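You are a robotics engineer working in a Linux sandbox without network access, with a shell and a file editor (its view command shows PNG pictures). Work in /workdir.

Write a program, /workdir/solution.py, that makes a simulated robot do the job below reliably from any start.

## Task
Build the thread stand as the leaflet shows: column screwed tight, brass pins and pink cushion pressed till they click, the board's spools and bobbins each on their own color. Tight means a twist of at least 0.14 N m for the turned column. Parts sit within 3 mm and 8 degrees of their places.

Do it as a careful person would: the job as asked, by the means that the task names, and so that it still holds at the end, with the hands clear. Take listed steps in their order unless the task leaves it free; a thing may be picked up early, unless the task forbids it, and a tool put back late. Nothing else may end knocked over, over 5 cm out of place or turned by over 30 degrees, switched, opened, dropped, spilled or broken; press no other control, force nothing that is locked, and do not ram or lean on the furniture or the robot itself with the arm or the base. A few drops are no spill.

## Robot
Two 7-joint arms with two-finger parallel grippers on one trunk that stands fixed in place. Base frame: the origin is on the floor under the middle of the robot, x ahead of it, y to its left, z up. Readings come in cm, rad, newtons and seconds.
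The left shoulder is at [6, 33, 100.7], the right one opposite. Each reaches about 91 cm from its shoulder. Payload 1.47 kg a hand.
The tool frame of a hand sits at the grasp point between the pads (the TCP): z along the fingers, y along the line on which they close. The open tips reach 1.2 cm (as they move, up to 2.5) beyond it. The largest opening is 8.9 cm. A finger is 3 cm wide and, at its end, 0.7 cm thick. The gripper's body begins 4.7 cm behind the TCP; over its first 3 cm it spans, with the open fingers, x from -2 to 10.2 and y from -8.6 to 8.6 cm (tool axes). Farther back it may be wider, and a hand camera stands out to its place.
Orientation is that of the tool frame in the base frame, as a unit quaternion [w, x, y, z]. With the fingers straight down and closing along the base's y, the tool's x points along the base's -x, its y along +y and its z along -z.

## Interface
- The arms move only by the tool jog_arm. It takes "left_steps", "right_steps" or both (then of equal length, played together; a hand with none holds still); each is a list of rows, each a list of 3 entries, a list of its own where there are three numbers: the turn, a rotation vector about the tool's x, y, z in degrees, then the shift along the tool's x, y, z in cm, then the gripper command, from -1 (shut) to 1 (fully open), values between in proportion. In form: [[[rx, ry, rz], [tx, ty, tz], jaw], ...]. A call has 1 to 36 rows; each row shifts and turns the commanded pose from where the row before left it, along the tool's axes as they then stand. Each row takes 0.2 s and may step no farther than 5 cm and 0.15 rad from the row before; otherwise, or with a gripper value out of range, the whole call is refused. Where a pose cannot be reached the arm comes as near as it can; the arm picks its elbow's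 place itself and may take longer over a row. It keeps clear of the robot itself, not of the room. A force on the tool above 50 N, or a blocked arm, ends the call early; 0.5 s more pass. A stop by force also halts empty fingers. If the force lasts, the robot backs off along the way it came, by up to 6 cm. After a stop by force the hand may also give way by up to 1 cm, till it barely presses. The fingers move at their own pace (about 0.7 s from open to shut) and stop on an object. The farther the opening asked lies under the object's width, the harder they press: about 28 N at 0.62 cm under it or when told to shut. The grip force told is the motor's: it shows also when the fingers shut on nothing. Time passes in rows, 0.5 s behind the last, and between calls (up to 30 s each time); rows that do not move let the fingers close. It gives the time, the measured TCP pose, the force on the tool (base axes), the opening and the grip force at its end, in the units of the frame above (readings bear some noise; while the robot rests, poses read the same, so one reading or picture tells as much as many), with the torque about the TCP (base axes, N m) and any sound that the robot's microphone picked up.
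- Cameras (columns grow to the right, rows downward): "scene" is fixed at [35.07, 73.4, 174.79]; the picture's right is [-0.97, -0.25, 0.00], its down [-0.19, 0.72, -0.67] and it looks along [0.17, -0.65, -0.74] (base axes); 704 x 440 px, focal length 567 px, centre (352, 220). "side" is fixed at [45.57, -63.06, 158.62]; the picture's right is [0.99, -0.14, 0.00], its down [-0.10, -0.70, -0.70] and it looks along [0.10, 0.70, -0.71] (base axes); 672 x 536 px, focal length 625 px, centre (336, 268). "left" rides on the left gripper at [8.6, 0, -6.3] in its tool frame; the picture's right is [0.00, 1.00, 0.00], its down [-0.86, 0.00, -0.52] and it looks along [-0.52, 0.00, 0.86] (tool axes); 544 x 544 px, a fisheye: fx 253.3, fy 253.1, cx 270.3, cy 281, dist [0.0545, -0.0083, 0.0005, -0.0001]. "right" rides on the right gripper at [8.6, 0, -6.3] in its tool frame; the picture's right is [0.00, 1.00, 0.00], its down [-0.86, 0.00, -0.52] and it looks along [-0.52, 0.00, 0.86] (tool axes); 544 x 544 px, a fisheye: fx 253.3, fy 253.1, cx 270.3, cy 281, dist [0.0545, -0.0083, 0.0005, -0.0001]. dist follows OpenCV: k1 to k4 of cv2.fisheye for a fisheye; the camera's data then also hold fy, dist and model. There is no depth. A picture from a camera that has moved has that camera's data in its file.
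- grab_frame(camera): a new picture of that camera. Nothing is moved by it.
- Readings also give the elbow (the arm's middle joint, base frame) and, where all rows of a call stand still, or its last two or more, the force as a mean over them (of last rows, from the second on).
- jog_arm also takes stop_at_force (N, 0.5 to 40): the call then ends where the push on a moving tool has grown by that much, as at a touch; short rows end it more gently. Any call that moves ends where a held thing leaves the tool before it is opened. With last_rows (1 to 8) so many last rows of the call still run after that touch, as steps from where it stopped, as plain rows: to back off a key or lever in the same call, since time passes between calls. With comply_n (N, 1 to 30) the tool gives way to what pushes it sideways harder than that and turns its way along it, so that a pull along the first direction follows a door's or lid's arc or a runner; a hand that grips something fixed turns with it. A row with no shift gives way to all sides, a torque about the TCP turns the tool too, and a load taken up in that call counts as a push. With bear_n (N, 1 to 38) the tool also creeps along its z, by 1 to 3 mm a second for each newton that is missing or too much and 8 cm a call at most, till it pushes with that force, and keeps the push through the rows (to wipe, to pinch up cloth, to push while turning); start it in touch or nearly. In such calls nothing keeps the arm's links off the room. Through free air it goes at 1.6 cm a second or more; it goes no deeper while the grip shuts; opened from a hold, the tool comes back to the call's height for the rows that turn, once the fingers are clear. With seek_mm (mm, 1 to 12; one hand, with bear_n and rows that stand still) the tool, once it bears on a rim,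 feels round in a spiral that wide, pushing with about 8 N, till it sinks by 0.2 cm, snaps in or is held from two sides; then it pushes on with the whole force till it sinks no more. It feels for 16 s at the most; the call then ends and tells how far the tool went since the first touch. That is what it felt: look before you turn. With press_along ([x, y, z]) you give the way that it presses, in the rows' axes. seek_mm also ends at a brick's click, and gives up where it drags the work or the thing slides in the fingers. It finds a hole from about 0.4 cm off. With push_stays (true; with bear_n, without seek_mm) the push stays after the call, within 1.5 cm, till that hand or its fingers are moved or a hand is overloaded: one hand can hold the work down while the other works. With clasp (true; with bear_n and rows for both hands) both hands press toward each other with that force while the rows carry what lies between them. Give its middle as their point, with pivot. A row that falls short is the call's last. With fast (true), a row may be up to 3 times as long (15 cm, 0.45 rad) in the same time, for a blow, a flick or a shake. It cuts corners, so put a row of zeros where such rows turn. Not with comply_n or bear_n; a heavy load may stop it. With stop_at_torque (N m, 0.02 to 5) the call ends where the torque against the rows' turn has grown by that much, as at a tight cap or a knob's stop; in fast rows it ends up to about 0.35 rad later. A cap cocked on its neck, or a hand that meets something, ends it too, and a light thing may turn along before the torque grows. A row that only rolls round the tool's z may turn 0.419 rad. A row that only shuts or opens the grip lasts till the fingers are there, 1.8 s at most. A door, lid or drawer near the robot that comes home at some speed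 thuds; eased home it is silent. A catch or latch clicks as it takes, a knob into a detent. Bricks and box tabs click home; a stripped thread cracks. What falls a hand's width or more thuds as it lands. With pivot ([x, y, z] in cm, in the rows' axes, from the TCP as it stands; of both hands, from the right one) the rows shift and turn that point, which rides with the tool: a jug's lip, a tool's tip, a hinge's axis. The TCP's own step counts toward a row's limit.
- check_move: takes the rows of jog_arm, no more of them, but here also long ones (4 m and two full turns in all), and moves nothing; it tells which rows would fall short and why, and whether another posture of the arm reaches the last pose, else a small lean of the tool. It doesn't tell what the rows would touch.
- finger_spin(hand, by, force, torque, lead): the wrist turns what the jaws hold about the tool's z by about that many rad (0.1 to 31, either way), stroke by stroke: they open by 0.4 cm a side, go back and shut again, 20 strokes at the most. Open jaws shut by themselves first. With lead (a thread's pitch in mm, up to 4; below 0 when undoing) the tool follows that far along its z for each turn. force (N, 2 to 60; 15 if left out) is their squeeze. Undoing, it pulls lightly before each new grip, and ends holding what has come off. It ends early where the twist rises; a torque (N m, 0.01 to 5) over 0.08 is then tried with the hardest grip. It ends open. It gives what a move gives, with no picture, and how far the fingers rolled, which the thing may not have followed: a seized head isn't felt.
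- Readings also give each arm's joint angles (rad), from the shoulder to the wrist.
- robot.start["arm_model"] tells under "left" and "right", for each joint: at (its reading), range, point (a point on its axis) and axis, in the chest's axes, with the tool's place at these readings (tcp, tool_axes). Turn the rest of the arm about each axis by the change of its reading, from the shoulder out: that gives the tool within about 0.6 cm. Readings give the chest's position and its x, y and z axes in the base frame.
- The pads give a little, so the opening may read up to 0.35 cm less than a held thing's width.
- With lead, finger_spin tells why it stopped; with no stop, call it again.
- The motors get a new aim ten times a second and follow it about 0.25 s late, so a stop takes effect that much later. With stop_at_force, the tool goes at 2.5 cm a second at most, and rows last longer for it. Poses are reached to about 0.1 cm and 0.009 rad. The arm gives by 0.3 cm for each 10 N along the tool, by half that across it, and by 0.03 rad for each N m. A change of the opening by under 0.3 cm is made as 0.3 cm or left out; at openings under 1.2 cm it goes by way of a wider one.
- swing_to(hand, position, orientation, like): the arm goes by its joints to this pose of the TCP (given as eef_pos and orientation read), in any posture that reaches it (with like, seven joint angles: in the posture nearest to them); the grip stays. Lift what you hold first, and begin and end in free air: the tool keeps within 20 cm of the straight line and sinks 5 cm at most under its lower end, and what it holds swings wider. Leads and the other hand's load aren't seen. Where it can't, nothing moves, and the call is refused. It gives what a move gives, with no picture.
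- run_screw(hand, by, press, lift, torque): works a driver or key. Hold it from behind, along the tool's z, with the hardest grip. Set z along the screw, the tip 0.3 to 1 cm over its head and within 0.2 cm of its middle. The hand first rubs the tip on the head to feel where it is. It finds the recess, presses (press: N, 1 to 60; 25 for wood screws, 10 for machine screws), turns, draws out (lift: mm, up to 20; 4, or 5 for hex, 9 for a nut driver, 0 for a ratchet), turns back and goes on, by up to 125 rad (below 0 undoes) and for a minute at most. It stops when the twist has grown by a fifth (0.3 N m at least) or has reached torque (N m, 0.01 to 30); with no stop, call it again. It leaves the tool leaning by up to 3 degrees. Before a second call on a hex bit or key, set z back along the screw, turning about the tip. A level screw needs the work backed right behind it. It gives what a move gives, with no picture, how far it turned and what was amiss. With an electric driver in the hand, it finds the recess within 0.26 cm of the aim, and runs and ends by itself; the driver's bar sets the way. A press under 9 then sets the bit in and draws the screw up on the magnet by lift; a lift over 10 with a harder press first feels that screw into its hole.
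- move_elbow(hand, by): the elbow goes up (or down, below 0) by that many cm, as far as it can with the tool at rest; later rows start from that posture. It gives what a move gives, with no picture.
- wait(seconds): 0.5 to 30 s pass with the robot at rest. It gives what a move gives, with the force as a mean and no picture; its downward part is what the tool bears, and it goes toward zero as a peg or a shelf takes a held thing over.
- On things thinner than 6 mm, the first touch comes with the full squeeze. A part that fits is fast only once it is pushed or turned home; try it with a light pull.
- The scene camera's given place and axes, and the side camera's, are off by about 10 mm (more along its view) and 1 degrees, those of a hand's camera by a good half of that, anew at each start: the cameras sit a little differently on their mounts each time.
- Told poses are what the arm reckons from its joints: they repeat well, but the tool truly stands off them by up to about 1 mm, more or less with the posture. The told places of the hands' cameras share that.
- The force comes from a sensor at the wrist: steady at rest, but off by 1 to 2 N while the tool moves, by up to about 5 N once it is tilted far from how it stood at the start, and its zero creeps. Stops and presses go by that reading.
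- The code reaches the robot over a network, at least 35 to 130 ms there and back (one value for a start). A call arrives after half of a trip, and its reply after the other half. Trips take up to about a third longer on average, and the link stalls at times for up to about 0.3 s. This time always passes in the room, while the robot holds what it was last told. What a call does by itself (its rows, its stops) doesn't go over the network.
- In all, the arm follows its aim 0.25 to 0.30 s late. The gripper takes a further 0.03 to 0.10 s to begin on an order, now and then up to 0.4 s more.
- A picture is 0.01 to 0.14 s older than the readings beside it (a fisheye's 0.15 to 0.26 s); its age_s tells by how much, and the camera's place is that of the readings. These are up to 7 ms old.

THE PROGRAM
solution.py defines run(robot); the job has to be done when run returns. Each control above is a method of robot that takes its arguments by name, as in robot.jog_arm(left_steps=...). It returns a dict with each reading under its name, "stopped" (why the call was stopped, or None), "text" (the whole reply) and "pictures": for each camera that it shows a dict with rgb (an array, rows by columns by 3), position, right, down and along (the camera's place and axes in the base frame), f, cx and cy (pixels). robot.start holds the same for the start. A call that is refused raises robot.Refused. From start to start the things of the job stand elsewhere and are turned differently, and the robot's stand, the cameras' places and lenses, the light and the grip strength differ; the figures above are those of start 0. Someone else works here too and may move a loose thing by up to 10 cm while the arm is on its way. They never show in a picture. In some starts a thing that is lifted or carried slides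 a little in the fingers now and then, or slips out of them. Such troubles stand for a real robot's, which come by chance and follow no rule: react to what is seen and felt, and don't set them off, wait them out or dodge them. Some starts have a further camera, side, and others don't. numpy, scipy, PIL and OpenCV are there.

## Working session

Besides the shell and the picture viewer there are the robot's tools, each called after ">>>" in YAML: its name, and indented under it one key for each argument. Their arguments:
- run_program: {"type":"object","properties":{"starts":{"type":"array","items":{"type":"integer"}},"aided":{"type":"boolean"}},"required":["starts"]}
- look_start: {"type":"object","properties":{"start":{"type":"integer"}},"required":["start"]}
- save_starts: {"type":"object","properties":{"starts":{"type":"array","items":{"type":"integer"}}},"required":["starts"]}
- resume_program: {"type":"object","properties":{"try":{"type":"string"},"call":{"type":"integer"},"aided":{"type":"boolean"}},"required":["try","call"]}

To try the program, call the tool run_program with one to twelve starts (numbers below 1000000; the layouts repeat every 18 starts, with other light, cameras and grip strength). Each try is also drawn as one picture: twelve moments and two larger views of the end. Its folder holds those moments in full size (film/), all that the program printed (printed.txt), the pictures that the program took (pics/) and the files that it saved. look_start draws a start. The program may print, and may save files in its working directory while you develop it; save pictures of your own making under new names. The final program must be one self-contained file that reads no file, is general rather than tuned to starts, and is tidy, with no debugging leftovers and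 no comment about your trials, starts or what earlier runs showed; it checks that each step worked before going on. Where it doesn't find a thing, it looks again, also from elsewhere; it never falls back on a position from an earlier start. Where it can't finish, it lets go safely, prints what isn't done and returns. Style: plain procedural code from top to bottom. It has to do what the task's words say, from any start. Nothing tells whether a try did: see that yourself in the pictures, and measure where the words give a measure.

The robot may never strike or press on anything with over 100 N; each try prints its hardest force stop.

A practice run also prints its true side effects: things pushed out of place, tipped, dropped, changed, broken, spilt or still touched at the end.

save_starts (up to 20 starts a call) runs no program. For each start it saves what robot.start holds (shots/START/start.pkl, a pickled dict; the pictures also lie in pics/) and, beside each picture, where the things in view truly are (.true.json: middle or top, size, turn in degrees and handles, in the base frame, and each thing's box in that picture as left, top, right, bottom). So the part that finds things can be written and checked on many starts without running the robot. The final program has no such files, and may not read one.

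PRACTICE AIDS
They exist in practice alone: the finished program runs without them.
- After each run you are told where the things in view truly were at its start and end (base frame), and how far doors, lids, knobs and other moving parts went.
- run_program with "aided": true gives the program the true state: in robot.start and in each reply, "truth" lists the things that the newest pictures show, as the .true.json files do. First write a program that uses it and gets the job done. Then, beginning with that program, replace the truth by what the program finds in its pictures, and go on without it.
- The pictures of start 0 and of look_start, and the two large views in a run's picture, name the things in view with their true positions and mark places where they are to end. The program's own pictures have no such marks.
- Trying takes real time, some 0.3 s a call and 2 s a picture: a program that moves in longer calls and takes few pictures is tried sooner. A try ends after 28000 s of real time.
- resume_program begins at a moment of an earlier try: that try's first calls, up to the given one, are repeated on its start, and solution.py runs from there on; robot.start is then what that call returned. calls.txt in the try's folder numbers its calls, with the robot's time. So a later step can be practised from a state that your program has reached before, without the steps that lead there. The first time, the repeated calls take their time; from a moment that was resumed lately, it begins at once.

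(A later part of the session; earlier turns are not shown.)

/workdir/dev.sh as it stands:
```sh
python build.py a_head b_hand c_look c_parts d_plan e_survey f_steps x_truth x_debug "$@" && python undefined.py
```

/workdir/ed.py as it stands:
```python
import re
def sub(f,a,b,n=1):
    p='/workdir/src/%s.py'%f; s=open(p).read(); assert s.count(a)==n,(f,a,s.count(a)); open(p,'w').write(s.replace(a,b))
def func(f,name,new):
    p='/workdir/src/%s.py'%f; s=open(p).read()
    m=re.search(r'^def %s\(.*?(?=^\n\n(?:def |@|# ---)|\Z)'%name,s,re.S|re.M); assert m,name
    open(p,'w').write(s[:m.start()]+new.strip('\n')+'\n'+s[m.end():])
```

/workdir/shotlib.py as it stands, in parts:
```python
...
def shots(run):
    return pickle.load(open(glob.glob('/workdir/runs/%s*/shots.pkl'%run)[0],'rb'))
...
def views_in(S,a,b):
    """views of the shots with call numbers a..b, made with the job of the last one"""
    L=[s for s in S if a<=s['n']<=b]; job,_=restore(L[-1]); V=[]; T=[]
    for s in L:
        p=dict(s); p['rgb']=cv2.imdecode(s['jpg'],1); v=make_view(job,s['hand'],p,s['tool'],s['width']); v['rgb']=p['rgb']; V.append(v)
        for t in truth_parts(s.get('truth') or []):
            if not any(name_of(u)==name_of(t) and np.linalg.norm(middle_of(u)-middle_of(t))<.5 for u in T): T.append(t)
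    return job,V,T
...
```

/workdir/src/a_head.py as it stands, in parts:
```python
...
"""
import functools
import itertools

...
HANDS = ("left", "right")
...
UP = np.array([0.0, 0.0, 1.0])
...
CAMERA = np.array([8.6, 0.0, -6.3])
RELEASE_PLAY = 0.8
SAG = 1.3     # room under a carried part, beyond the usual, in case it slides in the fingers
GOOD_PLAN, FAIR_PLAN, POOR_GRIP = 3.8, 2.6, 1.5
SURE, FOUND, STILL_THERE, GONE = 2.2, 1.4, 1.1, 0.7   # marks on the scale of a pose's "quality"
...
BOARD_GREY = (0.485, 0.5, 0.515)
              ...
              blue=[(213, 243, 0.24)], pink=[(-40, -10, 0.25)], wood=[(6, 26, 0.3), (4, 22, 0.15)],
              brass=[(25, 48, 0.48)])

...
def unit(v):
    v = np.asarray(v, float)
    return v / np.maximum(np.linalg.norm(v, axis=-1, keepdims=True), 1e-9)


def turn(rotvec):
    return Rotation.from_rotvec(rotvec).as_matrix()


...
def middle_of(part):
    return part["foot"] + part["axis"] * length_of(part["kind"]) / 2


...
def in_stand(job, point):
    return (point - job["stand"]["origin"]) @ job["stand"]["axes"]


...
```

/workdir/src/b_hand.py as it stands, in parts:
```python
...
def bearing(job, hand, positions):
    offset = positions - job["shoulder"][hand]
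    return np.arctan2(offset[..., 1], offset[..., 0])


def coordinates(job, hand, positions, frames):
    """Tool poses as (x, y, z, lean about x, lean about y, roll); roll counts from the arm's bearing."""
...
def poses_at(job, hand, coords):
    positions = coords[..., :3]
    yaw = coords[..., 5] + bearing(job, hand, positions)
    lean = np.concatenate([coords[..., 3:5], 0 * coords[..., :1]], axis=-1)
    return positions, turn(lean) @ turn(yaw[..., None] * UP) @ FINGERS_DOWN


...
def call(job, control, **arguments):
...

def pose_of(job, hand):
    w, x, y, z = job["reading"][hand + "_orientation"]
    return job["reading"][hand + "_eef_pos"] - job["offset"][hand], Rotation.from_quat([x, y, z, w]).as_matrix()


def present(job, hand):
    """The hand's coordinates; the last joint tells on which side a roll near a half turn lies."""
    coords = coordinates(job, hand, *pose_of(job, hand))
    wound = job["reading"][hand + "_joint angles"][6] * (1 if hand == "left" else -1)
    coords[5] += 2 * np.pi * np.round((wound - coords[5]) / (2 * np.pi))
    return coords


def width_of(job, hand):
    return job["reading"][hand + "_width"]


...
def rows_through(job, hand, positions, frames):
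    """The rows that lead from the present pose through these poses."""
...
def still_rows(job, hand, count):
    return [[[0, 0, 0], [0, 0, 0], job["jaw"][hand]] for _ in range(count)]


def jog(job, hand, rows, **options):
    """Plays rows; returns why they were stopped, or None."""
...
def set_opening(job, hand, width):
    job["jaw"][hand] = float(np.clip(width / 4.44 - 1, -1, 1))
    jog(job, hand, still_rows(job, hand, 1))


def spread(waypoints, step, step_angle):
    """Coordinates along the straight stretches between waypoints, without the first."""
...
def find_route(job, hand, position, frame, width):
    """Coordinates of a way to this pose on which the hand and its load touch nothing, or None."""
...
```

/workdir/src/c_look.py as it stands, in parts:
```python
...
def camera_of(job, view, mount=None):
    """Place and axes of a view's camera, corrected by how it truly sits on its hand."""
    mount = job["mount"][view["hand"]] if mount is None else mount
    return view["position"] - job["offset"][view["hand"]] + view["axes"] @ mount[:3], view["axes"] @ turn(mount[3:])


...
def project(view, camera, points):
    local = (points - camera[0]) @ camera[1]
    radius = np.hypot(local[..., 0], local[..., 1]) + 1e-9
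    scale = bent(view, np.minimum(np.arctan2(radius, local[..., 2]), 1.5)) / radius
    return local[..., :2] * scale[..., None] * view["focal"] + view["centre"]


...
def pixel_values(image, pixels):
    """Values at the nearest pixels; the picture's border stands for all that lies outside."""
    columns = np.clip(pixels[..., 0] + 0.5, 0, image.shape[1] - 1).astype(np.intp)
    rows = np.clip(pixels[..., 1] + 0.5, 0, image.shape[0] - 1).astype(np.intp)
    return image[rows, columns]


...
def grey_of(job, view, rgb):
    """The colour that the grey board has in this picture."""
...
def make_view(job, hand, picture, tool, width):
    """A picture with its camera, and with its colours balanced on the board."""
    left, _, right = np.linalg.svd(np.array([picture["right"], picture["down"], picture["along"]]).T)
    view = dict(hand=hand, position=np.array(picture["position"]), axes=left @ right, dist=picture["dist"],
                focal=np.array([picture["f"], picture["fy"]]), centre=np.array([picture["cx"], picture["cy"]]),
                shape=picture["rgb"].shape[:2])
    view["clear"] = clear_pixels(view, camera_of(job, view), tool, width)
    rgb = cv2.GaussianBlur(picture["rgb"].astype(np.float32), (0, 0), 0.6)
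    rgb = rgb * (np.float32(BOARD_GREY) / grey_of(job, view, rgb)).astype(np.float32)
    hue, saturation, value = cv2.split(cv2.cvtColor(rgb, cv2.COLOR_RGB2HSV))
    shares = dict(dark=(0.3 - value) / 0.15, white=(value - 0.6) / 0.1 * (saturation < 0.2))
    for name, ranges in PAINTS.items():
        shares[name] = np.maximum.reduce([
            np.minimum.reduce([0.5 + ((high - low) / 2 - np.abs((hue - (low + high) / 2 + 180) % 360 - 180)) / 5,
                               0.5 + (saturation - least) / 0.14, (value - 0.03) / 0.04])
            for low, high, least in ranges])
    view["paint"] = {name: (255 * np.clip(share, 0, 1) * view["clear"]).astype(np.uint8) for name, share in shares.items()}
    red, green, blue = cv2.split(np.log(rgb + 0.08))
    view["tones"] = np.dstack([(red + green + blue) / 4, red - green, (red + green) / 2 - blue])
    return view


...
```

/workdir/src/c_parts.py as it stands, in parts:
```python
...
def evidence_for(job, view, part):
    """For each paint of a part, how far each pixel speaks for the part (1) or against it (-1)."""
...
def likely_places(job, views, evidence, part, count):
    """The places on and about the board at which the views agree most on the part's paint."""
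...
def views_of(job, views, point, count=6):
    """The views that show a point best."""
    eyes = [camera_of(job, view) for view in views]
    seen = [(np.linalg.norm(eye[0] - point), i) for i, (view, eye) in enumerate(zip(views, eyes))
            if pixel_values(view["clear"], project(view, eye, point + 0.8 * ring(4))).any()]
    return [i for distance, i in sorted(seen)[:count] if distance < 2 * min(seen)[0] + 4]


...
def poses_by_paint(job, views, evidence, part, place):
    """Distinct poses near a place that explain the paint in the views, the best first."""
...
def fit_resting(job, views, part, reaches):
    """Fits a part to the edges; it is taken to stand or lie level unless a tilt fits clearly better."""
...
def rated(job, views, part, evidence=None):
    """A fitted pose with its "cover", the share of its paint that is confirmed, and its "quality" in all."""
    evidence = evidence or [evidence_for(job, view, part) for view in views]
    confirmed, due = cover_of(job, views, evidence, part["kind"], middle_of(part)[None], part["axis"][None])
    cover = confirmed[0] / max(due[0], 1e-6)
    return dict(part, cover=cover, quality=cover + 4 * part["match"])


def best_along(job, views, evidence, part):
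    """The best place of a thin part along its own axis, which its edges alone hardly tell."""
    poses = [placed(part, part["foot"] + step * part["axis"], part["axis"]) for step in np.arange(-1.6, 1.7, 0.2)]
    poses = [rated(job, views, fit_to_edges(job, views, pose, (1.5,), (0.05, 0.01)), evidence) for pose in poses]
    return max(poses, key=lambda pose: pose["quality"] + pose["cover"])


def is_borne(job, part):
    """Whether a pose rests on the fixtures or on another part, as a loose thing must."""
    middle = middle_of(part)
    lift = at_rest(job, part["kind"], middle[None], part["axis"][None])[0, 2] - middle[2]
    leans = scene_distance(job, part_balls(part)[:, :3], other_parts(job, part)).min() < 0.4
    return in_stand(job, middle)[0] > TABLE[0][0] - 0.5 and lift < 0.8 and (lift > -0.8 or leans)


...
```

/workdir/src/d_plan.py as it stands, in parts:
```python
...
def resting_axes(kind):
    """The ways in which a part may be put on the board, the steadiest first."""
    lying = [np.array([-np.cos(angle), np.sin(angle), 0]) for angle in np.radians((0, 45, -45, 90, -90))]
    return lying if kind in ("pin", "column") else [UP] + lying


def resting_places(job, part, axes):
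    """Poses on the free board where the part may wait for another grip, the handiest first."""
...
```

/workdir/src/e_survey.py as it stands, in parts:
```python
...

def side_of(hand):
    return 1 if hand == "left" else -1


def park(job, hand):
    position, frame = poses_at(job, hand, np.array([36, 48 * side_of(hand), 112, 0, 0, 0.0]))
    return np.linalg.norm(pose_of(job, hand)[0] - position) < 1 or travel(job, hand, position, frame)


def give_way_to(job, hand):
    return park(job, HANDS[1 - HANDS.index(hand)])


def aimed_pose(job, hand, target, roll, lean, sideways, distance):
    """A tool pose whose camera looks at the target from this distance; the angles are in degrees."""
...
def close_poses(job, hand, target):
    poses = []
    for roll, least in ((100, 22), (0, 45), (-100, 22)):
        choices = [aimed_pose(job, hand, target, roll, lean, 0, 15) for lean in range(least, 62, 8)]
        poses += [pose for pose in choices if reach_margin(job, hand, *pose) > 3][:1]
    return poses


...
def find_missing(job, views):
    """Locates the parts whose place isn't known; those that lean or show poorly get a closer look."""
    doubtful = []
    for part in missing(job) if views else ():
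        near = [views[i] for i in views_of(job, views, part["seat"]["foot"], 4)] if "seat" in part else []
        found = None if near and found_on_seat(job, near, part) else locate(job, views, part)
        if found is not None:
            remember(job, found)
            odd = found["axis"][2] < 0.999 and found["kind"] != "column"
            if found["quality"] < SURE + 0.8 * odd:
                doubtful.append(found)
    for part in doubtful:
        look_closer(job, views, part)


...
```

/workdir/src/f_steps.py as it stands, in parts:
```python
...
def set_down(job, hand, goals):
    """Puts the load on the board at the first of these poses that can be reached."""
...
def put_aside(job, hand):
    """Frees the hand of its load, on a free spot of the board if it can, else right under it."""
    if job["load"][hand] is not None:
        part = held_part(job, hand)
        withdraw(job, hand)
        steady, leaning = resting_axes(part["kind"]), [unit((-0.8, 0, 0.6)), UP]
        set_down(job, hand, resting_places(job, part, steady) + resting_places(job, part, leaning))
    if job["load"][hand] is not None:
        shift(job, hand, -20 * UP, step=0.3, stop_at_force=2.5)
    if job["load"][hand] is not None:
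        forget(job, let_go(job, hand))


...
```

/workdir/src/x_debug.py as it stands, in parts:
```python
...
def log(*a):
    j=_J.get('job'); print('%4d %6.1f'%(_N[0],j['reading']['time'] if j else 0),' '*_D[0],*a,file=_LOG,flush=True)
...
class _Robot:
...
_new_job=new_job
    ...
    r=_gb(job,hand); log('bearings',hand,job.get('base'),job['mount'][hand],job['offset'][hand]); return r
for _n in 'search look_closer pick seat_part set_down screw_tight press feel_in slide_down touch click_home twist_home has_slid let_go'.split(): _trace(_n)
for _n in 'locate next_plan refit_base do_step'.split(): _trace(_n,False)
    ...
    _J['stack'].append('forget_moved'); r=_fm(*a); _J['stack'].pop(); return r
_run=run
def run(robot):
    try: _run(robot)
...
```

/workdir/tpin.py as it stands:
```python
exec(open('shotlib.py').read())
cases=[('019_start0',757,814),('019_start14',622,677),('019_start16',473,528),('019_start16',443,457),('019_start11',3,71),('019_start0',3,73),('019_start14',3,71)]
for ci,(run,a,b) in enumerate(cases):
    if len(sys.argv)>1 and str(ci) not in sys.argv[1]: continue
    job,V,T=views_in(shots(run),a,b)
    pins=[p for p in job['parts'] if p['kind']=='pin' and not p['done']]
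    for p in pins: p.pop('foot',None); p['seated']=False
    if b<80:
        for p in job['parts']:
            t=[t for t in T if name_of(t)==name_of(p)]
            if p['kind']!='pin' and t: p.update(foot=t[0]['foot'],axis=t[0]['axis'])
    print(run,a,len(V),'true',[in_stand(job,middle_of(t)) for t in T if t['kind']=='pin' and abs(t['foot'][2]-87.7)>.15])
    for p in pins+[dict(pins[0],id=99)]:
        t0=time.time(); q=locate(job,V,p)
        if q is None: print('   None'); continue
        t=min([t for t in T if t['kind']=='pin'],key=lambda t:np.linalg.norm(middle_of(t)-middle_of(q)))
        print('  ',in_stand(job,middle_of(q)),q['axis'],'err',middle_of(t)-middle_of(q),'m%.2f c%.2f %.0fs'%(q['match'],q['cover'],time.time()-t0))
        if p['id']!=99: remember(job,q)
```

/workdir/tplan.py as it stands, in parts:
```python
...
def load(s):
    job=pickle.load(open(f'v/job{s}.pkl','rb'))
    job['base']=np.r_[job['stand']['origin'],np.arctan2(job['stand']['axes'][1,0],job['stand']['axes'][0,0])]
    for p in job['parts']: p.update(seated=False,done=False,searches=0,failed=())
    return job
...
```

View /workdir/v/lying.png

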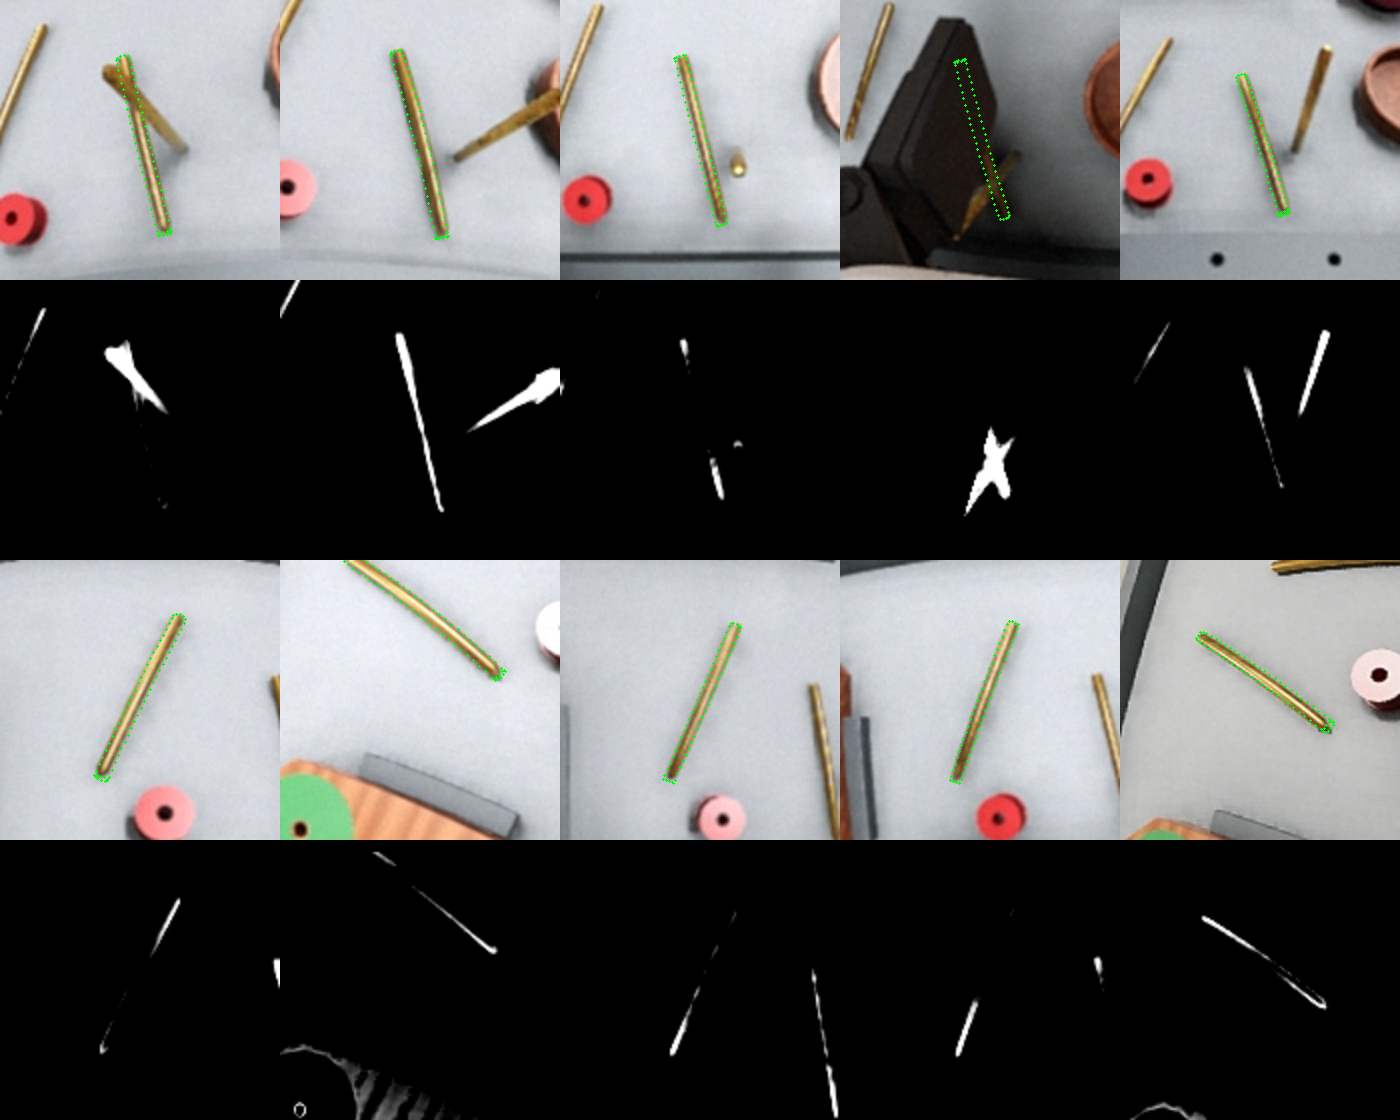

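```bash
cd /workdir && export OMP_NUM_THREADS=1; cat > t.py <<'EOF'
from shotlib import *
for run,a,b in [('020_start0',639,730),('019_start0',757,814),('019_start14',622,677),('019_start16',473,528),('020_start11',3,71),('020_start10',3,71)]:
    job,V,T=views_in(shots(run),a,b)
    for t in [t for t in T if t['kind']=='pin' and abs(t['foot'][2]-87.7)>.15][:3]:
        H=[];Sa=[];Va=[]
        for i in views_of(job,V,middle_of(t),6):
            v=V[i]; rgb=cv2.GaussianBlur(v['rgb'].astype(np.float32),(0,0),.6); rgb=rgb*(np.float32(BOARD_GREY)/grey_of(job,v,rgb)).astype(np.float32)
            hsv=cv2.cvtColor(rgb,cv2.COLOR_RGB2HSV); cam=camera_of(job,v)
            side=unit(np.cross(t['axis'],cam[0]-middle_of(t)))
            pts=(t['foot']+np.linspace(1.8,7.3,20)[:,None]*t['axis'])[:,None]+np.array([-.12,0,.12])[:,None]*side
            px=project(v,cam,pts.reshape(-1,3)); ok=pixel_values(v['clear'],px); q=pixel_values(hsv,px[ok]); H+=list(q[:,0]);Sa+=list(q[:,1]);Va+=list(q[:,2])
        print(run,'lying' if abs(t['axis'][2])<.7 else 'stand','hue',np.percentile(H,[10,25,50,75,90]).round(),'sat',np.percentile(Sa,[10,25,50,75,90]),'val',np.percentile(Va,[10,50,90]))
EOF
python t.py
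```

```text
020_start0 stand hue [32. 35. 38. 41. 45.] sat [0.24 0.44 0.56 0.65 0.75] val [0.18 0.34 0.43]
020_start0 lying hue [34. 36. 38. 40. 42.] sat [0.25 0.33 0.41 0.54 0.63] val [0.24 0.33 0.48]
020_start0 stand hue [32. 35. 39. 41. 42.] sat [0.28 0.41 0.54 0.65 0.72] val [0.27 0.35 0.4 ]
019_start0 lying hue [14. 17. 22. 31. 35.] sat [0.49 0.62 0.74 0.82 0.86] val [0.18 0.3  0.45]
019_start0 lying hue [28. 32. 35. 37. 40.] sat [0.38 0.45 0.59 0.7  0.79] val [0.29 0.42 0.58]
019_start0 lying hue [20. 25. 30. 35. 37.] sat [0.41 0.59 0.72 0.8  0.87] val [0.22 0.33 0.5 ]
019_start14 lying hue [36. 38. 39. 41. 43.] sat [0.26 0.34 0.43 0.55 0.62] val [0.33 0.45 0.58]
019_start14 lying hue [29. 33. 36. 39. 40.] sat [0.39 0.44 0.57 0.68 0.75] val [0.33 0.47 0.61]
019_start16 lying hue [32. 34. 36. 38. 44.] sat [0.12 0.25 0.37 0.65 0.73] val [0.24 0.42 0.59]
020_start11 stand hue [30. 35. 40. 44. 49.] sat [0.24 0.38 0.57 0.7  0.79] val [0.16 0.28 0.35]
020_start11 stand hue [33. 36. 41. 44. 46.] sat [0.36 0.5  0.62 0.71 0.78] val [0.16 0.27 0.36]
020_start11 stand hue [33. 37. 41. 44. 47.] sat [0.38 0.51 0.63 0.71 0.78] val [0.14 0.26 0.36]
020_start10 stand hue [32. 36. 41. 44. 47.] sat [0.26 0.41 0.55 0.68 0.77] val [0.15 0.27 0.36]
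020_start10 stand hue [32. 35. 39. 43. 45.] sat [0.4  0.48 0.6  0.7  0.74] val [0.17 0.29 0.36]
020_start10 stand hue [33. 35. 40. 44. 48.] sat [0.25 0.42 0.56 0.66 0.73] val [0.14 0.29 0.36]
```

```bash
cd /workdir && export OMP_NUM_THREADS=1; python - <<'EOF'
from ed import *
sub('a_head','brass=[(25, 48, 0.48)])','brass=[(25, 48, 0.48), (31, 48, 0.25)])')
s=open('tpin.py').read().replace("('019_start14',3,71)]","('019_start14',3,71),('020_start0',639,730),('020_start0',292,306),('020_start10',3,71)]")
open('tpin.py','w').write(s)
EOF
(python tpin.py 01237 > v/o1.txt & python tpin.py 45689 > v/o2.txt; wait); cat v/o1.txt v/o2.txt | cut -c1-200
```

```text
019_start0 757 18 true [array([2.36, 0.24, 0.23]), array([-0.45,  5.34,  0.23]), array([-0.35,  2.14,  0.23]), array([ 5.06, -0.16,  0.23])]
   None
   None
   None
   None
   None
019_start14 622 18 true [array([ 3.01, -9.61, -1.81]), array([-0.52, -4.33,  0.19])]
   None
   None
   None
019_start16 473 18 true [array([-9.1 , -0.96, -0.95])]
   [-9.44 -0.99 -1.01] [0.9  0.26 0.36] err [0.34 0.03 0.05] m0.41 c0.92 4s
   None
019_start16 443 5 true [array([-9.1 , -0.96, -0.95])]
   [-10.21  -1.04  -1.74] [0.86 0.25 0.45] err [1.11 0.08 0.79] m0.50 c0.91 3s
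   None
020_start0 639 30 true [array([ -5.82, -12.48,   1.8 ]), array([  0.49, -19.47,  -1.8 ]), array([ -0.01, -20.97,   1.8 ]), array([  3.18, -13.56,  -1.8 ])]
   [ -5.77 -12.47   1.8 ] [ 0. -0.  1.] err [-0.05 -0.01 -0.  ] m0.47 c0.48 4s
   None
   None
   None
   None
019_start11 3 20 true [array([ -5.71, -12.55,   1.8 ]), array([ -5.66, -17.35,   1.8 ]), array([ -5.62, -22.15,   1.8 ]), array([ -5.57, -26.95,   1.8 ])]
   [ -5.64 -17.35   1.8 ] [-0.  0.  1.] err [-0.03  0.   -0.  ] m0.50 c0.55 3s
   [ -5.54 -22.16   1.8 ] [0. 0. 1.] err [-0.08  0.01 -0.  ] m0.50 c0.51 3s
   [ -5.53 -26.94   1.8 ] [-0.  0.  1.] err [-0.04 -0.01 -0.  ] m0.45 c0.55 3s
   [ -5.71 -12.6    1.8 ] [ 0. -0.  1.] err [-0.    0.05 -0.  ] m0.47 c0.46 4s
   [-10.04  -0.46  -1.85] [-0. -1.  0.] err [  4.21 -12.13   3.65] m0.23 c0.60 4s
019_start0 3 20 true [array([ -5.83, -12.47,   1.83]), array([ -5.83, -17.27,   1.83]), array([ -5.83, -22.07,   1.83]), array([ -5.82, -26.87,   1.83])]
   [ -5.76 -12.51   1.8 ] [ 0. -0.  1.] err [-0.07  0.05  0.03] m0.44 c0.43 2s
   [ -5.71 -26.93   1.8 ] [ 0. -0.  1.] err [-0.11  0.07  0.03] m0.42 c0.52 2s
   [ -5.75 -17.32   1.8 ] [-0. -0.  1.] err [-0.08  0.05  0.03] m0.43 c0.43 3s
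   [ -5.72 -22.11   1.8 ] [ 0. -0.  1.] err [-0.1   0.05  0.03] m0.40 c0.38 3s
   None
019_start14 3 20 true [array([ -5.78, -12.56,   1.79]), array([ -5.76, -17.36,   1.79]), array([ -5.73, -22.16,   1.79]), array([ -5.71, -26.96,   1.79])]
   [ -5.73 -17.36   1.8 ] [0. 0. 1.] err [-0.02  0.   -0.01] m0.48 c0.39 2s
   [ -5.76 -12.59   1.8 ] [ 0. -0.  1.] err [-0.02  0.03 -0.01] m0.49 c0.35 3s
   [ -5.71 -27.01   1.8 ] [-0. -0.  1.] err [ 0.    0.05 -0.01] m0.44 c0.46 3s
   [ -5.7  -22.18   1.8 ] [ 0. -0.  1.] err [-0.04  0.03 -0.01] m0.44 c0.37 3s
   None
020_start0 292 5 true [array([ -5.82, -12.48,   1.8 ]), array([  0.49, -19.47,  -1.8 ]), array([ -5.8 , -22.08,   1.8 ]), array([ -5.8 , -26.88,   1.8 ])]
   [ -5.73 -26.98   1.8 ] [-0. -0.  1.] err [-0.06  0.1  -0.  ] m0.41 c0.49 2s
   [ -5.82 -12.53   1.8 ] [0. 0. 1.] err [-0.    0.05 -0.  ] m0.39 c0.47 2s
   [ -5.74 -22.16   1.8 ] [-0. -0.  1.] err [-0.07  0.09 -0.  ] m0.38 c0.50 2s
   [-12.34  -1.66  -1.2 ] [0.37 0.75 0.56] err [  6.5  -10.83   3.  ] m0.24 c0.84 2s
   None
020_start10 3 19 true [array([ -5.75, -12.57,   1.85]), array([ -5.72, -17.37,   1.85]), array([ -5.69, -22.17,   1.85]), array([ -5.67, -26.97,   1.85])]
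   [ -5.72 -12.6    1.8 ] [-0. -0.  1.] err [-0.03  0.03  0.05] m0.46 c0.40 3s
   [ -5.64 -22.15   1.8 ] [0. 0. 1.] err [-0.05 -0.02  0.05] m0.43 c0.49 4s
   [ -5.62 -26.96   1.8 ] [ 0. -0.  1.] err [-0.04 -0.01  0.05] m0.42 c0.48 4s
   [ -5.69 -17.36   1.8 ] [-0.  0.  1.] err [-0.03 -0.02  0.05] m0.42 c0.42 4s
   None
```

```bash
cd /workdir && export OMP_NUM_THREADS=1; cat > tpd.py <<'EOF'
from shotlib import *
run,a,b=sys.argv[1],int(sys.argv[2]),int(sys.argv[3])
job,V,T=views_in(shots(run),a,b)
part=[p for p in job['parts'] if p['kind']=='pin' and 'foot' not in p][0]
TP=[t for t in T if t['kind']=='pin']
print([(in_stand(job,middle_of(t)).round(1).tolist(),t['axis'].round(2).tolist()) for t in TP if abs(t['axis'][2])<.9])
ev=[evidence_for(job,v,part) for v in V]
for place in likely_places(job,V,ev,part,5):
    ch=views_of(job,V,place); near,maps=[V[i] for i in ch],[ev[i] for i in ch]
    print('place',in_stand(job,place),len(near))
    for pose in poses_by_paint(job,near,maps,part,place):
        p2=rated(job,near,fit_resting(job,near,pose,(3,3,2,1.5)),maps)
        p3=rated(job,near,fit_resting(job,near,best_along(job,near,maps,p2),(1.5,)),maps)
        print('   ',in_stand(job,middle_of(pose)),pose['axis'],'->',in_stand(job,middle_of(p2)),p2['axis'],'m%.2f c%.2f'%(p2['match'],p2['cover']),'->',in_stand(job,middle_of(p3)),'m%.2f c%.2f'%(p3['match'],p3['cover']),is_borne(job,p3))
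for t in TP:
    if abs(t['axis'][2])<.9:
        ch=views_of(job,V,middle_of(t)); near,maps=[V[i] for i in ch],[ev[i] for i in ch]
        p2=rated(job,near,fit_resting(job,near,dict(t,id=part['id']),(3,3,2,1.5)),maps); print('true',in_stand(job,middle_of(p2)),'m%.2f c%.2f'%(p2['match'],p2['cover']),is_borne(job,p2))
EOF
python tpd.py 020_start0 639 730; python tpd.py 019_start14 622 677
```

```text
[([0.5, -19.5, -1.8], [-0.97, -0.22, 0.0]), ([3.2, -13.6, -1.8], [0.92, -0.39, 0.0])]
place [-1.4 46.4  2.2] 6
    [-4.42 44.22 -0.64] [-0.21 -0.82 -0.54] -> [-4.48 44.25 -0.71] [-0.19 -0.81 -0.55] m0.00 c0.97 -> [-4.54 43.95 -0.96] m0.00 c0.97 True
    [-3.2  44.35 -0.52] [-0.41  0.71  0.57] -> [-3.2  44.34 -0.51] [-0.39  0.71  0.58] m0.00 c0.94 -> [-3.08 44.04 -0.76] m0.00 c0.94 True
    [-3.65 44.93 -1.  ] [-0.62 -0.65 -0.44] -> [-3.69 44.94 -0.98] [-0.59 -0.67 -0.45] m0.00 c0.96 -> [-4.49 43.99 -1.62] m0.00 c0.97 True
    [-5.29 43.39 -1.52] [-0.77  0.57  0.3 ] -> [-5.55 43.39 -1.56] [-0.72  0.6   0.34] m0.02 c0.95 -> [-5.6  43.4  -1.55] m0.02 c0.95 True
place [-6.6 43.6  2.2] 6
    [-4.78 43.29 -0.54] [0.19 0.8  0.57] -> [-4.85 43.29 -0.62] [0.08 0.79 0.6 ] m0.00 c0.94 -> [-4.8  43.76 -0.28] m0.00 c0.96 True
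    [-6.5  43.22 -0.57] [-0.2   0.8   0.56] -> [-6.62 43.21 -0.61] [-0.21  0.8   0.56] m0.00 c0.95 -> [-6.47 42.57 -1.08] m0.00 c0.94 True
    [-5.65 42.59 -1.12] [0.62 0.67 0.41] -> [-5.65 42.59 -1.13] [0.61 0.68 0.41] m0.00 c0.97 -> [-4.77 43.54 -0.55] m0.00 c0.97 True
    [-6.27 42.27 -1.32] [0.39 0.85 0.36] -> [-6.32 42.26 -1.28] [0.26 0.87 0.42] m0.00 c0.94 -> [-5.96 43.49 -0.72] m0.00 c0.95 True
place [-9.8 45.2  2.2] 6
    [-8.56 42.16 -0.57] [-0.42  0.71  0.56] -> [-8.45 42.33 -0.22] [-0.45  0.64  0.62] m0.00 c0.97 -> [-8.42 42.38 -0.17] m0.01 c0.97 True
    [-7.15 42.34 -1.53] [ 0.94 -0.17 -0.3 ] -> [-6.98 42.17 -1.63] [ 0.91 -0.26 -0.33] m0.01 c0.94 -> [-7.45 42.25 -1.47] m0.00 c0.96 True
    [-5.79 42.37 -1.67] [0.96 0.03 0.26] -> [-5.71 42.36 -1.61] [0.96 0.02 0.29] m0.00 c0.97 -> [-6.7  42.32 -1.91] m0.00 c0.97 True
    [-8.58 42.33 -0.75] [0.22 0.83 0.51] -> [-8.55 42.29 -0.75] [0.23 0.83 0.52] m0.00 c0.95 -> [-8.39 42.77 -0.45] m0.00 c0.95 True
place [ 1.4 49.2  2.2] 6
    [ 0.6  49.51 -0.28] [0.26 0.72 0.64] -> [ 0.5  49.6  -0.35] [0.32 0.67 0.67] m0.01 c0.97 -> [ 0.87 50.43  0.44] m0.01 c0.98 True
    [ 0.89 48.21 -0.31] [-0.15  0.76  0.63] -> [ 0.92 48.12 -0.31] [-0.15  0.74  0.65] m0.00 c0.92 -> [ 0.75 48.98  0.45] m0.00 c0.93 True
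    [ 3.91 48.46 -1.07] [-0.66 -0.62 -0.43] -> [ 3.86 48.49 -1.03] [-0.66 -0.63 -0.41] m0.00 c0.95 -> [ 4.78 49.38 -0.44] m0.00 c0.96 True
    [ 3.5  47.98 -0.78] [0.81 0.29 0.5 ] -> [ 3.5  47.99 -0.77] [0.81 0.3  0.51] m0.00 c0.92 -> [ 2.2  47.52 -1.57] m0.00 c0.93 False
place [-5.  46.8  2.2] 6
    [-4.84 43.27 -0.97] [0.19 0.87 0.45] -> [-4.78 43.29 -1.05] [0.11 0.86 0.5 ] m0.00 c0.95 -> [-4.66 44.34 -0.48] m0.00 c0.96 True
    [-5.16 43.54 -0.94] [0.49 0.74 0.46] -> [-5.11 43.53 -0.96] [0.47 0.75 0.47] m0.00 c0.97 -> [-5.49 42.93 -1.34] m0.00 c0.97 True
    [-4.7  44.58 -1.22] [ 0.36 -0.85 -0.38] -> [-4.44 44.27 -1.4 ] [ 0.36 -0.84 -0.4 ] m0.03 c0.93 -> [-4.39 44.26 -1.42] m0.03 c0.94 True
    [-5.17 42.07 -1.78] [0.82 0.52 0.23] -> [-5.13 42.08 -1.75] [0.83 0.51 0.24] m0.00 c0.95 -> [-5.48 41.87 -1.84] m0.00 c0.95 True
true [  0.67 -19.51  -1.75] m0.52 c0.65 True
true [  3.35 -13.61  -1.75] m0.52 c0.66 True
[([3.0, -9.6, -1.8], [0.99, 0.1, 0.0]), ([-0.5, -4.3, 0.2], [-0.99, 0.1, 0.0])]
place [-3.8 38.   2.2] 5
    [-2.85 36.31 -0.44] [ 0.17 -0.92 -0.36] -> [-2.66 36.44 -0.36] [ 0.13 -0.87 -0.48] m0.05 c0.84 -> [-2.64 36.43 -0.34] m0.05 c0.84 True
    [-2.85 37.78 -0.52] [-0.41  0.71  0.57] -> [-2.55 37.74 -0.52] [-0.38  0.69  0.62] m0.02 c0.86 -> [-2.54 37.81 -0.4 ] m0.02 c0.85 True
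    [-2.32 36.7  -0.52] [0.41 0.71 0.57] -> [-2.44 36.46 -0.72] [0.35 0.75 0.56] m0.03 c0.79 -> [-2.47 36.47 -0.74] m0.03 c0.79 True
    [-4.74 39.95 -0.04] [0.11 0.7  0.71] -> [-4.77 39.96 -0.04] [0.09 0.7  0.71] m0.00 c0.87 -> [-4.74 40.23  0.25] m0.00 c0.87 True
place [-5.8 41.2  2.2] 4
    [-5.   40.9  -0.93] [0.   0.89 0.46] -> [-5.01 40.9  -0.93] [-0.01  0.89  0.46] m0.00 c0.91 -> [-5.03 40.9  -0.93] m0.00 c0.91 True
    [-6.96 39.1  -0.25] [0.4  0.65 0.65] -> [-6.91 39.09 -0.28] [0.44 0.64 0.63] m0.00 c0.83 -> [-7.17 38.69 -0.68] m0.01 c0.82 True
    [-4.9  41.13 -0.05] [-0.23  0.67  0.7 ] -> [-4.98 41.12 -0.07] [-0.27  0.67  0.69] m0.00 c0.86 -> [-5.05 41.24  0.07] m0.00 c0.87 True
    [-4.48 39.46 -0.88] [-0.8   0.37  0.47] -> [-4.43 39.43 -0.87] [-0.81  0.38  0.45] m0.00 c0.87 -> [-5.25 39.81 -0.43] m0.00 c0.88 True
place [-3.8 45.2  2.2] 4
    [-3.04 41.62 -0.28] [-0.28  0.72  0.64] -> [-3.12 41.61 -0.29] [-0.31  0.72  0.63] m0.00 c0.88 -> [-3.39 42.17  0.21] m0.00 c0.89 True
    [-4.15 42.45 -0.08] [0.34 0.63 0.7 ] -> [-4.15 42.44 -0.07] [0.35 0.63 0.7 ] m0.00 c0.90 -> [-3.95 42.82  0.35] m0.00 c0.90 True
    [-4.62 40.85 -1.18] [0.2  0.9  0.39] -> [-4.62 40.85 -1.18] [0.2  0.9  0.39] m0.00 c0.88 -> [-4.32 42.29 -0.55] m0.00 c0.89 True
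    [-4.55 44.11 -1.06] [0.77 0.47 0.43] -> [-4.55 44.11 -1.06] [0.77 0.47 0.43] m0.00 c0.94 -> [-4.55 44.11 -1.06] m0.00 c0.94 True
place [ 0.2 45.6  2.2] 4
    [-1.61 42.48 -0.19] [0.42 0.62 0.66] -> [-1.57 42.48 -0.22] [0.43 0.62 0.66] m0.00 c0.84 -> [-1.54 42.47 -0.23] m0.00 c0.84 True
    [-5.21 43.11 -0.76] [-0.65  0.56  0.51] -> [-5.21 43.11 -0.76] [-0.65  0.56  0.51] m0.00 c0.87 -> [-5.07 43.01 -0.86] m0.00 c0.87 True
    [-4.61 42.78 -0.67] [0.83 0.15 0.53] -> [-4.61 42.78 -0.67] [0.83 0.15 0.53] m0.00 c0.90 -> [-4.61 42.78 -0.67] m0.00 c0.90 True
place [-7.4 44.8 -2.6] 5
    [-5.75 40.9  -0.57] [ 0.17 -0.81 -0.56] -> [-5.78 40.89 -0.57] [ 0.18 -0.81 -0.56] m0.00 c0.88 -> [-5.78 40.9  -0.57] m0.00 c0.88 True
    [-6.47 40.13 -0.77] [0.46 0.73 0.5 ] -> [-6.52 40.14 -0.74] [0.43 0.73 0.52] m0.00 c0.84 -> [-5.92 41.17 -0.01] m0.00 c0.87 True
    [-6.29 41.59  0.03] [0.1  0.68 0.73] -> [-6.21 41.62 -0.  ] [0.08 0.67 0.74] m0.00 c0.89 -> [-6.15 42.03  0.43] m0.00 c0.89 True
    [-3.91 42.26 -1.68] [ 0.9  -0.36 -0.26] -> [-3.79 42.19 -1.79] [ 0.88 -0.36 -0.31] m0.01 c0.88 -> [-5.03 42.69 -1.36] m0.00 c0.89 True
true [ 2.89 -9.56 -1.75] m0.61 c0.01 True
true [-0.61 -4.27  0.25] m0.55 c0.36 True
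```

```bash
cd /workdir && export OMP_NUM_THREADS=1; python - <<'EOF'
from ed import *
sub('c_look','''    view["paint"] = {name:''','''    broad = cv2.morphologyEx((shares["brass"] > 0.1).astype(np.uint8), cv2.MORPH_OPEN, np.ones((15, 15), np.uint8))
    shares["brass"][cv2.dilate(broad, np.ones((9, 9), np.uint8)) > 0] = 0
    view["paint"] = {name:''')
EOF
(python tpin.py 01237 > v/o1.txt & python tpin.py 45689 > v/o2.txt; wait); cat v/o1.txt v/o2.txt | cut -c1-200 | grep -v "1.8 \] \[.* 1.\] err"
```

```text
019_start0 757 18 true [array([2.36, 0.24, 0.23]), array([-0.45,  5.34,  0.23]), array([-0.35,  2.14,  0.23]), array([ 5.06, -0.16,  0.23])]
   [-0.34  5.27  0.25] [-0.9   0.43  0.  ] err [-0.11  0.07 -0.02] m0.56 c0.65 3s
   [0.01 2.19 0.25] [-0.96 -0.28  0.  ] err [-0.35 -0.05 -0.02] m0.47 c0.56 2s
   [2.78 0.87 0.25] [-0.4  -0.91  0.  ] err [-0.43 -0.63 -0.02] m0.39 c0.31 2s
   [4.98 0.06 0.25] [ 0.21 -0.98  0.  ] err [ 0.08 -0.21 -0.02] m0.37 c0.36 1s
   None
019_start14 622 18 true [array([ 3.01, -9.61, -1.81]), array([-0.52, -4.33,  0.19])]
   [ 2.89 -9.56 -1.75] [-0.99 -0.1   0.  ] err [ 0.11 -0.06 -0.06] m0.62 c0.75 2s
   [ 0.73 -4.39  0.25] [-1.    0.09  0.  ] err [-1.25  0.06 -0.06] m0.44 c0.22 2s
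   None
019_start16 473 18 true [array([-9.1 , -0.96, -0.95])]
   [-9.04 -0.87 -0.99] [0.86 0.24 0.44] err [-0.07 -0.09  0.04] m0.58 c0.43 1s
   None
019_start16 443 5 true [array([-9.1 , -0.96, -0.95])]
   [-8.71 -0.5  -1.09] [0.8  0.09 0.59] err [-0.4  -0.46  0.13] m0.46 c0.37 1s
   None
020_start0 639 30 true [array([ -5.82, -12.48,   1.8 ]), array([  0.49, -19.47,  -1.8 ]), array([ -0.01, -20.97,   1.8 ]), array([  3.18, -13.56,  -1.8 ])]
   [  0.48 -19.55  -1.75] [-0.97 -0.23  0.  ] err [ 0.02  0.08 -0.05] m0.53 c0.72 2s
   [  3.18 -13.54  -1.75] [-0.92  0.39  0.  ] err [ 0.   -0.03 -0.05] m0.52 c0.69 2s
   None
019_start11 3 20 true [array([ -5.71, -12.55,   1.8 ]), array([ -5.66, -17.35,   1.8 ]), array([ -5.62, -22.15,   1.8 ]), array([ -5.57, -26.95,   1.8 ])]
   None
019_start0 3 20 true [array([ -5.83, -12.47,   1.83]), array([ -5.83, -17.27,   1.83]), array([ -5.83, -22.07,   1.83]), array([ -5.82, -26.87,   1.83])]
   None
019_start14 3 20 true [array([ -5.78, -12.56,   1.79]), array([ -5.76, -17.36,   1.79]), array([ -5.73, -22.16,   1.79]), array([ -5.71, -26.96,   1.79])]
   None
020_start0 292 5 true [array([ -5.82, -12.48,   1.8 ]), array([  0.49, -19.47,  -1.8 ]), array([ -5.8 , -22.08,   1.8 ]), array([ -5.8 , -26.88,   1.8 ])]
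   [  0.51 -19.54  -1.75] [0.97 0.22 0.  ] err [-0.01  0.08 -0.05] m0.58 c0.61 1s
   None
020_start10 3 19 true [array([ -5.75, -12.57,   1.85]), array([ -5.72, -17.37,   1.85]), array([ -5.69, -22.17,   1.85]), array([ -5.67, -26.97,   1.85])]
   None
```

```bash
cd /workdir && export OMP_NUM_THREADS=1; python - <<'EOF'
from ed import *
sub('a_head','''RELEASE_PLAY = 0.8
''','''PLAIN_POSTURE = [-0.46, -0.47, 0.0, 2.04, 0.0, 1.57, 0.0]
RELEASE_PLAY = 0.8
''')
func('b_hand','present','''
def present(job, hand):
    """The hand's coordinates; the wrist's joints tell on which side a roll near a half turn lies."""
    coords, joints = coordinates(job, hand, *pose_of(job, hand)), job["reading"][hand + "_joint angles"]
    coords[5] += 2 * np.pi * np.round(((joints[4] + joints[6]) * side_of(hand) - coords[5]) / (2 * np.pi))
    return coords
''')
sub('e_survey','''def side_of(hand):
    return 1 if hand == "left" else -1


def park(job, hand):
    position, frame = poses_at(job, hand, np.array([36, 48 * side_of(hand), 112, 0, 0, 0.0]))
    return np.linalg.norm(pose_of(job, hand)[0] - position) < 1 or travel(job, hand, position, frame)


def give_way_to(job, hand):
    return park(job, HANDS[1 - HANDS.index(hand)])


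''','')
sub('b_hand','''def pose_of(job, hand):''','''def side_of(hand):
    return 1 if hand == "left" else -1


def pose_of(job, hand):''')
func('b_hand','routes','''
def high_route(job, hand, rng, start, goal, boldness):
    """Random waypoints that rise, cross and come down again."""
    first, last = start.copy(), goal.copy()
    level = min(start[2], goal[2]) + rng.uniform(0, 8 + 14 * boldness)
    for point in (first, last):
        if rng.random() < 0.3:
            point[:3] -= poses_at(job, hand, point)[1][:, 2] * rng.uniform(2, 8)
        else:
            point[2] = max(point[2], level - rng.uniform(0, 8) * rng.integers(2))
    via = first + (last - first) * rng.uniform(0.1, 0.9)
    if rng.random() < 0.7:
        via[2] = max(via[2], level)
        via[:2] += rng.normal((-4, 0), 5) * boldness
        via[3:] = first[3:] + (last[3:] - first[3:]) * rng.random(3)
        heading = bearing(job, hand, via[:3])
        via[3:5] += np.array([np.sin(heading), -np.cos(heading)]) * rng.uniform(0, 0.6) * boldness
    return np.array([start, first, via, (via + last) / 2, last, goal])


def low_route(rng, start, goal, boldness):
    """Random waypoints that stay low till they are next to the goal, and rise only there."""
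    first, near = start.copy(), goal.copy()
    first[2] += rng.uniform(0, 6) * boldness
    near[:3] += turn(rng.normal(0, 0.6) * UP) @ unit((start - goal)[:3] * (1, 1, 0)) * rng.uniform(3, 16)
    above = near.copy()
    above[:2] += (goal - near)[:2] * rng.uniform(0, 0.5)
    near[2] = min(first[2] + rng.uniform(0, 4) * boldness, goal[2])
    near[3:] += (start - goal)[3:] * rng.uniform(0, 1) * rng.integers(2)
    via = first + (near - first) * rng.uniform(0.2, 0.8)
    via[:2] += rng.normal((3, 0), 4) * boldness
    return np.array([start, first, via, near, above, goal])


def routes(job, hand, start, goal, loaded):
    """Waypoint lists from start to goal: the short ones first, and with a load those that are low and far from the table's edge."""
    rng = np.random.default_rng(0)
    boldness = np.minimum(np.linspace(0, 2, 400), 1)
    found = [np.linspace(start, goal, 6)] + [high_route(job, hand, rng, start, goal, value) for value in boldness]
    found = np.array(found + [low_route(rng, start, goal, value) for value in boldness if loaded])
    steps, middles = np.diff(found, axis=1), (found[:, 1:, :3] + found[:, :-1, :3]) / 2
    cost = np.linalg.norm(steps[..., :3], axis=2) + 4 * np.linalg.norm(steps[..., 3:], axis=2)
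    if loaded:
        outward = np.maximum(2 - in_stand(job, middles)[..., 0], 0)
        cost *= 1 + 0.4 * (middles[..., 2] - min(start[2], goal[2]) + 1) * (1 + outward / 8)
    return found[np.argsort(cost.sum(axis=1))]
''')
func('b_hand','travel','''
def follow_route(job, hand, position, frame, opening=None):
    """Takes the hand to a pose through free air; an empty hand may change its opening on the way."""
    width = width_of(job, hand)
    if opening is not None and opening < width - 0.3 and width > 8:
        set_opening(job, hand, opening)
        width = opening
    waypoints = find_route(job, hand, position, frame, width if opening is None else max(width, opening))
    if waypoints is None:
        return False
    if opening is not None:
        job["jaw"][hand] = float(np.clip(opening / 4.44 - 1, -1, 1))
    coords = spread(waypoints, 2.0 if job["load"][hand] else 3.5, 0.135)
    stopped = jog(job, hand, rows_through(job, hand, *poses_at(job, hand, coords)) + still_rows(job, hand, 2))
    return not stopped and np.linalg.norm(pose_of(job, hand)[0] - position) < 1.0


def parked_pose(job, hand):
    return poses_at(job, hand, np.array([36, 48 * side_of(hand), 112, 0, 0, 0.0]))


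def is_wound(job, hand):
    """Whether an empty hand's wrist has flipped over or its upper arm has rolled far, which leaves the joints little room."""
    joints = job["reading"][hand + "_joint angles"]
    return job["load"][hand] is None and (abs(joints[2]) > 2 or (abs(joints[4]) > 1.6 and joints[5] < 0))


def unwind(job, hand):
    """Takes the hand aside and there swings the arm into its plain posture."""
    position, frame = parked_pose(job, hand)
    for kept in ((1, 1, 1), (0, 0, 1), (0, 0, 0)):
        if follow_route(job, hand, *poses_at(job, hand, np.r_[position, present(job, hand)[3:] * kept])):
            x, y, z, w = Rotation.from_matrix(frame).as_quat()
            with contextlib.suppress(job["robot"].Refused):
                call(job, "swing_to", hand=hand, position=position.tolist(), orientation=[w, x, y, z], like=PLAIN_POSTURE)
                return


def travel(job, hand, position, frame, opening=None):
    """Follows a route to a pose; an arm that has wound itself up is unwound and sent again."""
    for _ in range(2):
        if is_wound(job, hand):
            unwind(job, hand)
        arrived = follow_route(job, hand, position, frame, opening)
        if not is_wound(job, hand):
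            break
    return arrived


def park(job, hand):
    position, frame = parked_pose(job, hand)
    return np.linalg.norm(pose_of(job, hand)[0] - position) < 1 or travel(job, hand, position, frame)


def give_way_to(job, hand):
    return park(job, HANDS[1 - HANDS.index(hand)])
''')
sub('a_head','import functools\n','import contextlib\nimport functools\n')
sub('e_survey','((100, 22), (0, 45), (-100, 22))','((100, 22), (0, 30), (-100, 22))')
sub('e_survey','''            if found["quality"] < SURE + 0.8 * odd:''','''            if found["quality"] < SURE + (0.8 if odd else -0.3 * (found["kind"] == "pin")):''')
sub('f_steps','''        steady, leaning = resting_axes(part["kind"]), [unit((-0.8, 0, 0.6)), UP]
        set_down(job, hand, resting_places(job, part, steady) + resting_places(job, part, leaning))''','''        set_down(job, hand, resting_places(job, part, [UP]) + resting_places(job, part, resting_axes(part["kind"])))''')
s=open('src/x_debug.py').read()
s=s.replace("'search look_closer pick","'unwind search look_closer pick")
s=s.replace("_run=run\n","""_fr=follow_route
def follow_route(job,hand,*a):
    r=_fr(job,hand,*a); J=np.array(job['reading'][hand+'_joint angles'])
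    if abs(J[4])>1.3 or abs(J[2])>1.7 or J[5]<-.2: log('joints',hand,J,'loaded' if job['load'][hand] else '')
    return r
_run=run
""")
open('src/x_debug.py','w').write(s)
EOF
cat > src/x_resume.py <<'EOF'

import os as _os
def build(job):
    run,n=open('/workdir/resume.txt').read().split()[:2]; n=int(n)
    s=[s for s in _pickle.load(open('/workdir/runs/%s/shots.pkl'%run,'rb')) if s['n']<=n][-1]
    job.update(_pickle.loads(s['job'])); _N[0]=n
    jog(job,'left',still_rows(job,'left',1))
    for p in job['parts']: p['searches']=0
    exec(open('/workdir/resume.txt').read().split('\n',1)[1],globals(),dict(job=job))
def new_job(robot):
    robot.start.setdefault('arm_model',dict(left=dict(point=[[6,33,0]]),right=dict(point=[[6,-33,0]])))
    robot.start.setdefault('chest position',[0,0,100.7])
    _J['stack']=[]; _J['job']=_new_job(_Robot(robot)); return _J['job']
EOF
bash dev.sh; cat tplan.py
```

```text
# simulates the planner over perceived layouts: tplan.py N..
exec(open('shotlib.py').read())
np.set_printoptions(precision=1,suppress=True)
def show(job,pl):
    if not pl: return 'NONE'
    v=pl[0]
    return '%s %s %.2f w%.2f+%.1f slant %d lean %d roll %d gap %.1f'%('final' if v['seat'] else 'RELAY',v['hand'],v['score'],v['width'],v['opening']-v['width'],np.degrees(np.arctan2(v['part']['axis']@v['frame'][:,0],-v['part']['axis']@v['frame'][:,2])),angle_between(v['frame'][:,2],-UP),np.degrees(coordinates(job,v['hand'],v['position'],v['frame'])[5]),v['goal']['foot'][2]-(v['seat']['foot'][2] if v['seat'] else 0))
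def load(s):
    job=pickle.load(open(f'v/job{s}.pkl','rb'))
    job['base']=np.r_[job['stand']['origin'],np.arctan2(job['stand']['axes'][1,0],job['stand']['axes'][0,0])]
    for p in job['parts']: p.update(seated=False,done=False,searches=0,failed=())
    return job
def simulate(job,s,kinds=SEATS,everything=False):
    for kind in kinds:
        relays=0
        while any(p['kind']==kind and not p['done'] for p in job['parts']):
            t=time.time(); pl=next_plan(job,kind); pl=[pl] if pl else []
            if not pl or relays>3:
                for p in job['parts']:
                    if p['kind']==kind and not p['done']: print(s,name_of(p),in_stand(job,middle_of(p)),p['axis'],'NONE <<<<<<<<'); p.update(done=True,seated=True,foot=seat_of(job,p)['foot'],axis=UP)
                break
            p=job['parts'][pl[0]['part']['id']]
            if everything or pl[0]['score']<3.3 or not pl[0]['seat'] or relays: print(s,name_of(p).ljust(14),in_stand(job,middle_of(p)),p['axis'],'%.0fs'%(time.time()-t),show(job,pl),flush=True)
            if pl[0]['seat']: p.update(foot=pl[0]['seat']['foot'],axis=UP,done=True,seated=True); relays=0
            else: p.update(foot=pl[0]['goal']['foot'],axis=pl[0]['goal']['axis']); relays+=1
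if __name__=='__main__':
  for s in map(int,sys.argv[1:]): simulate(load(s),s)
```

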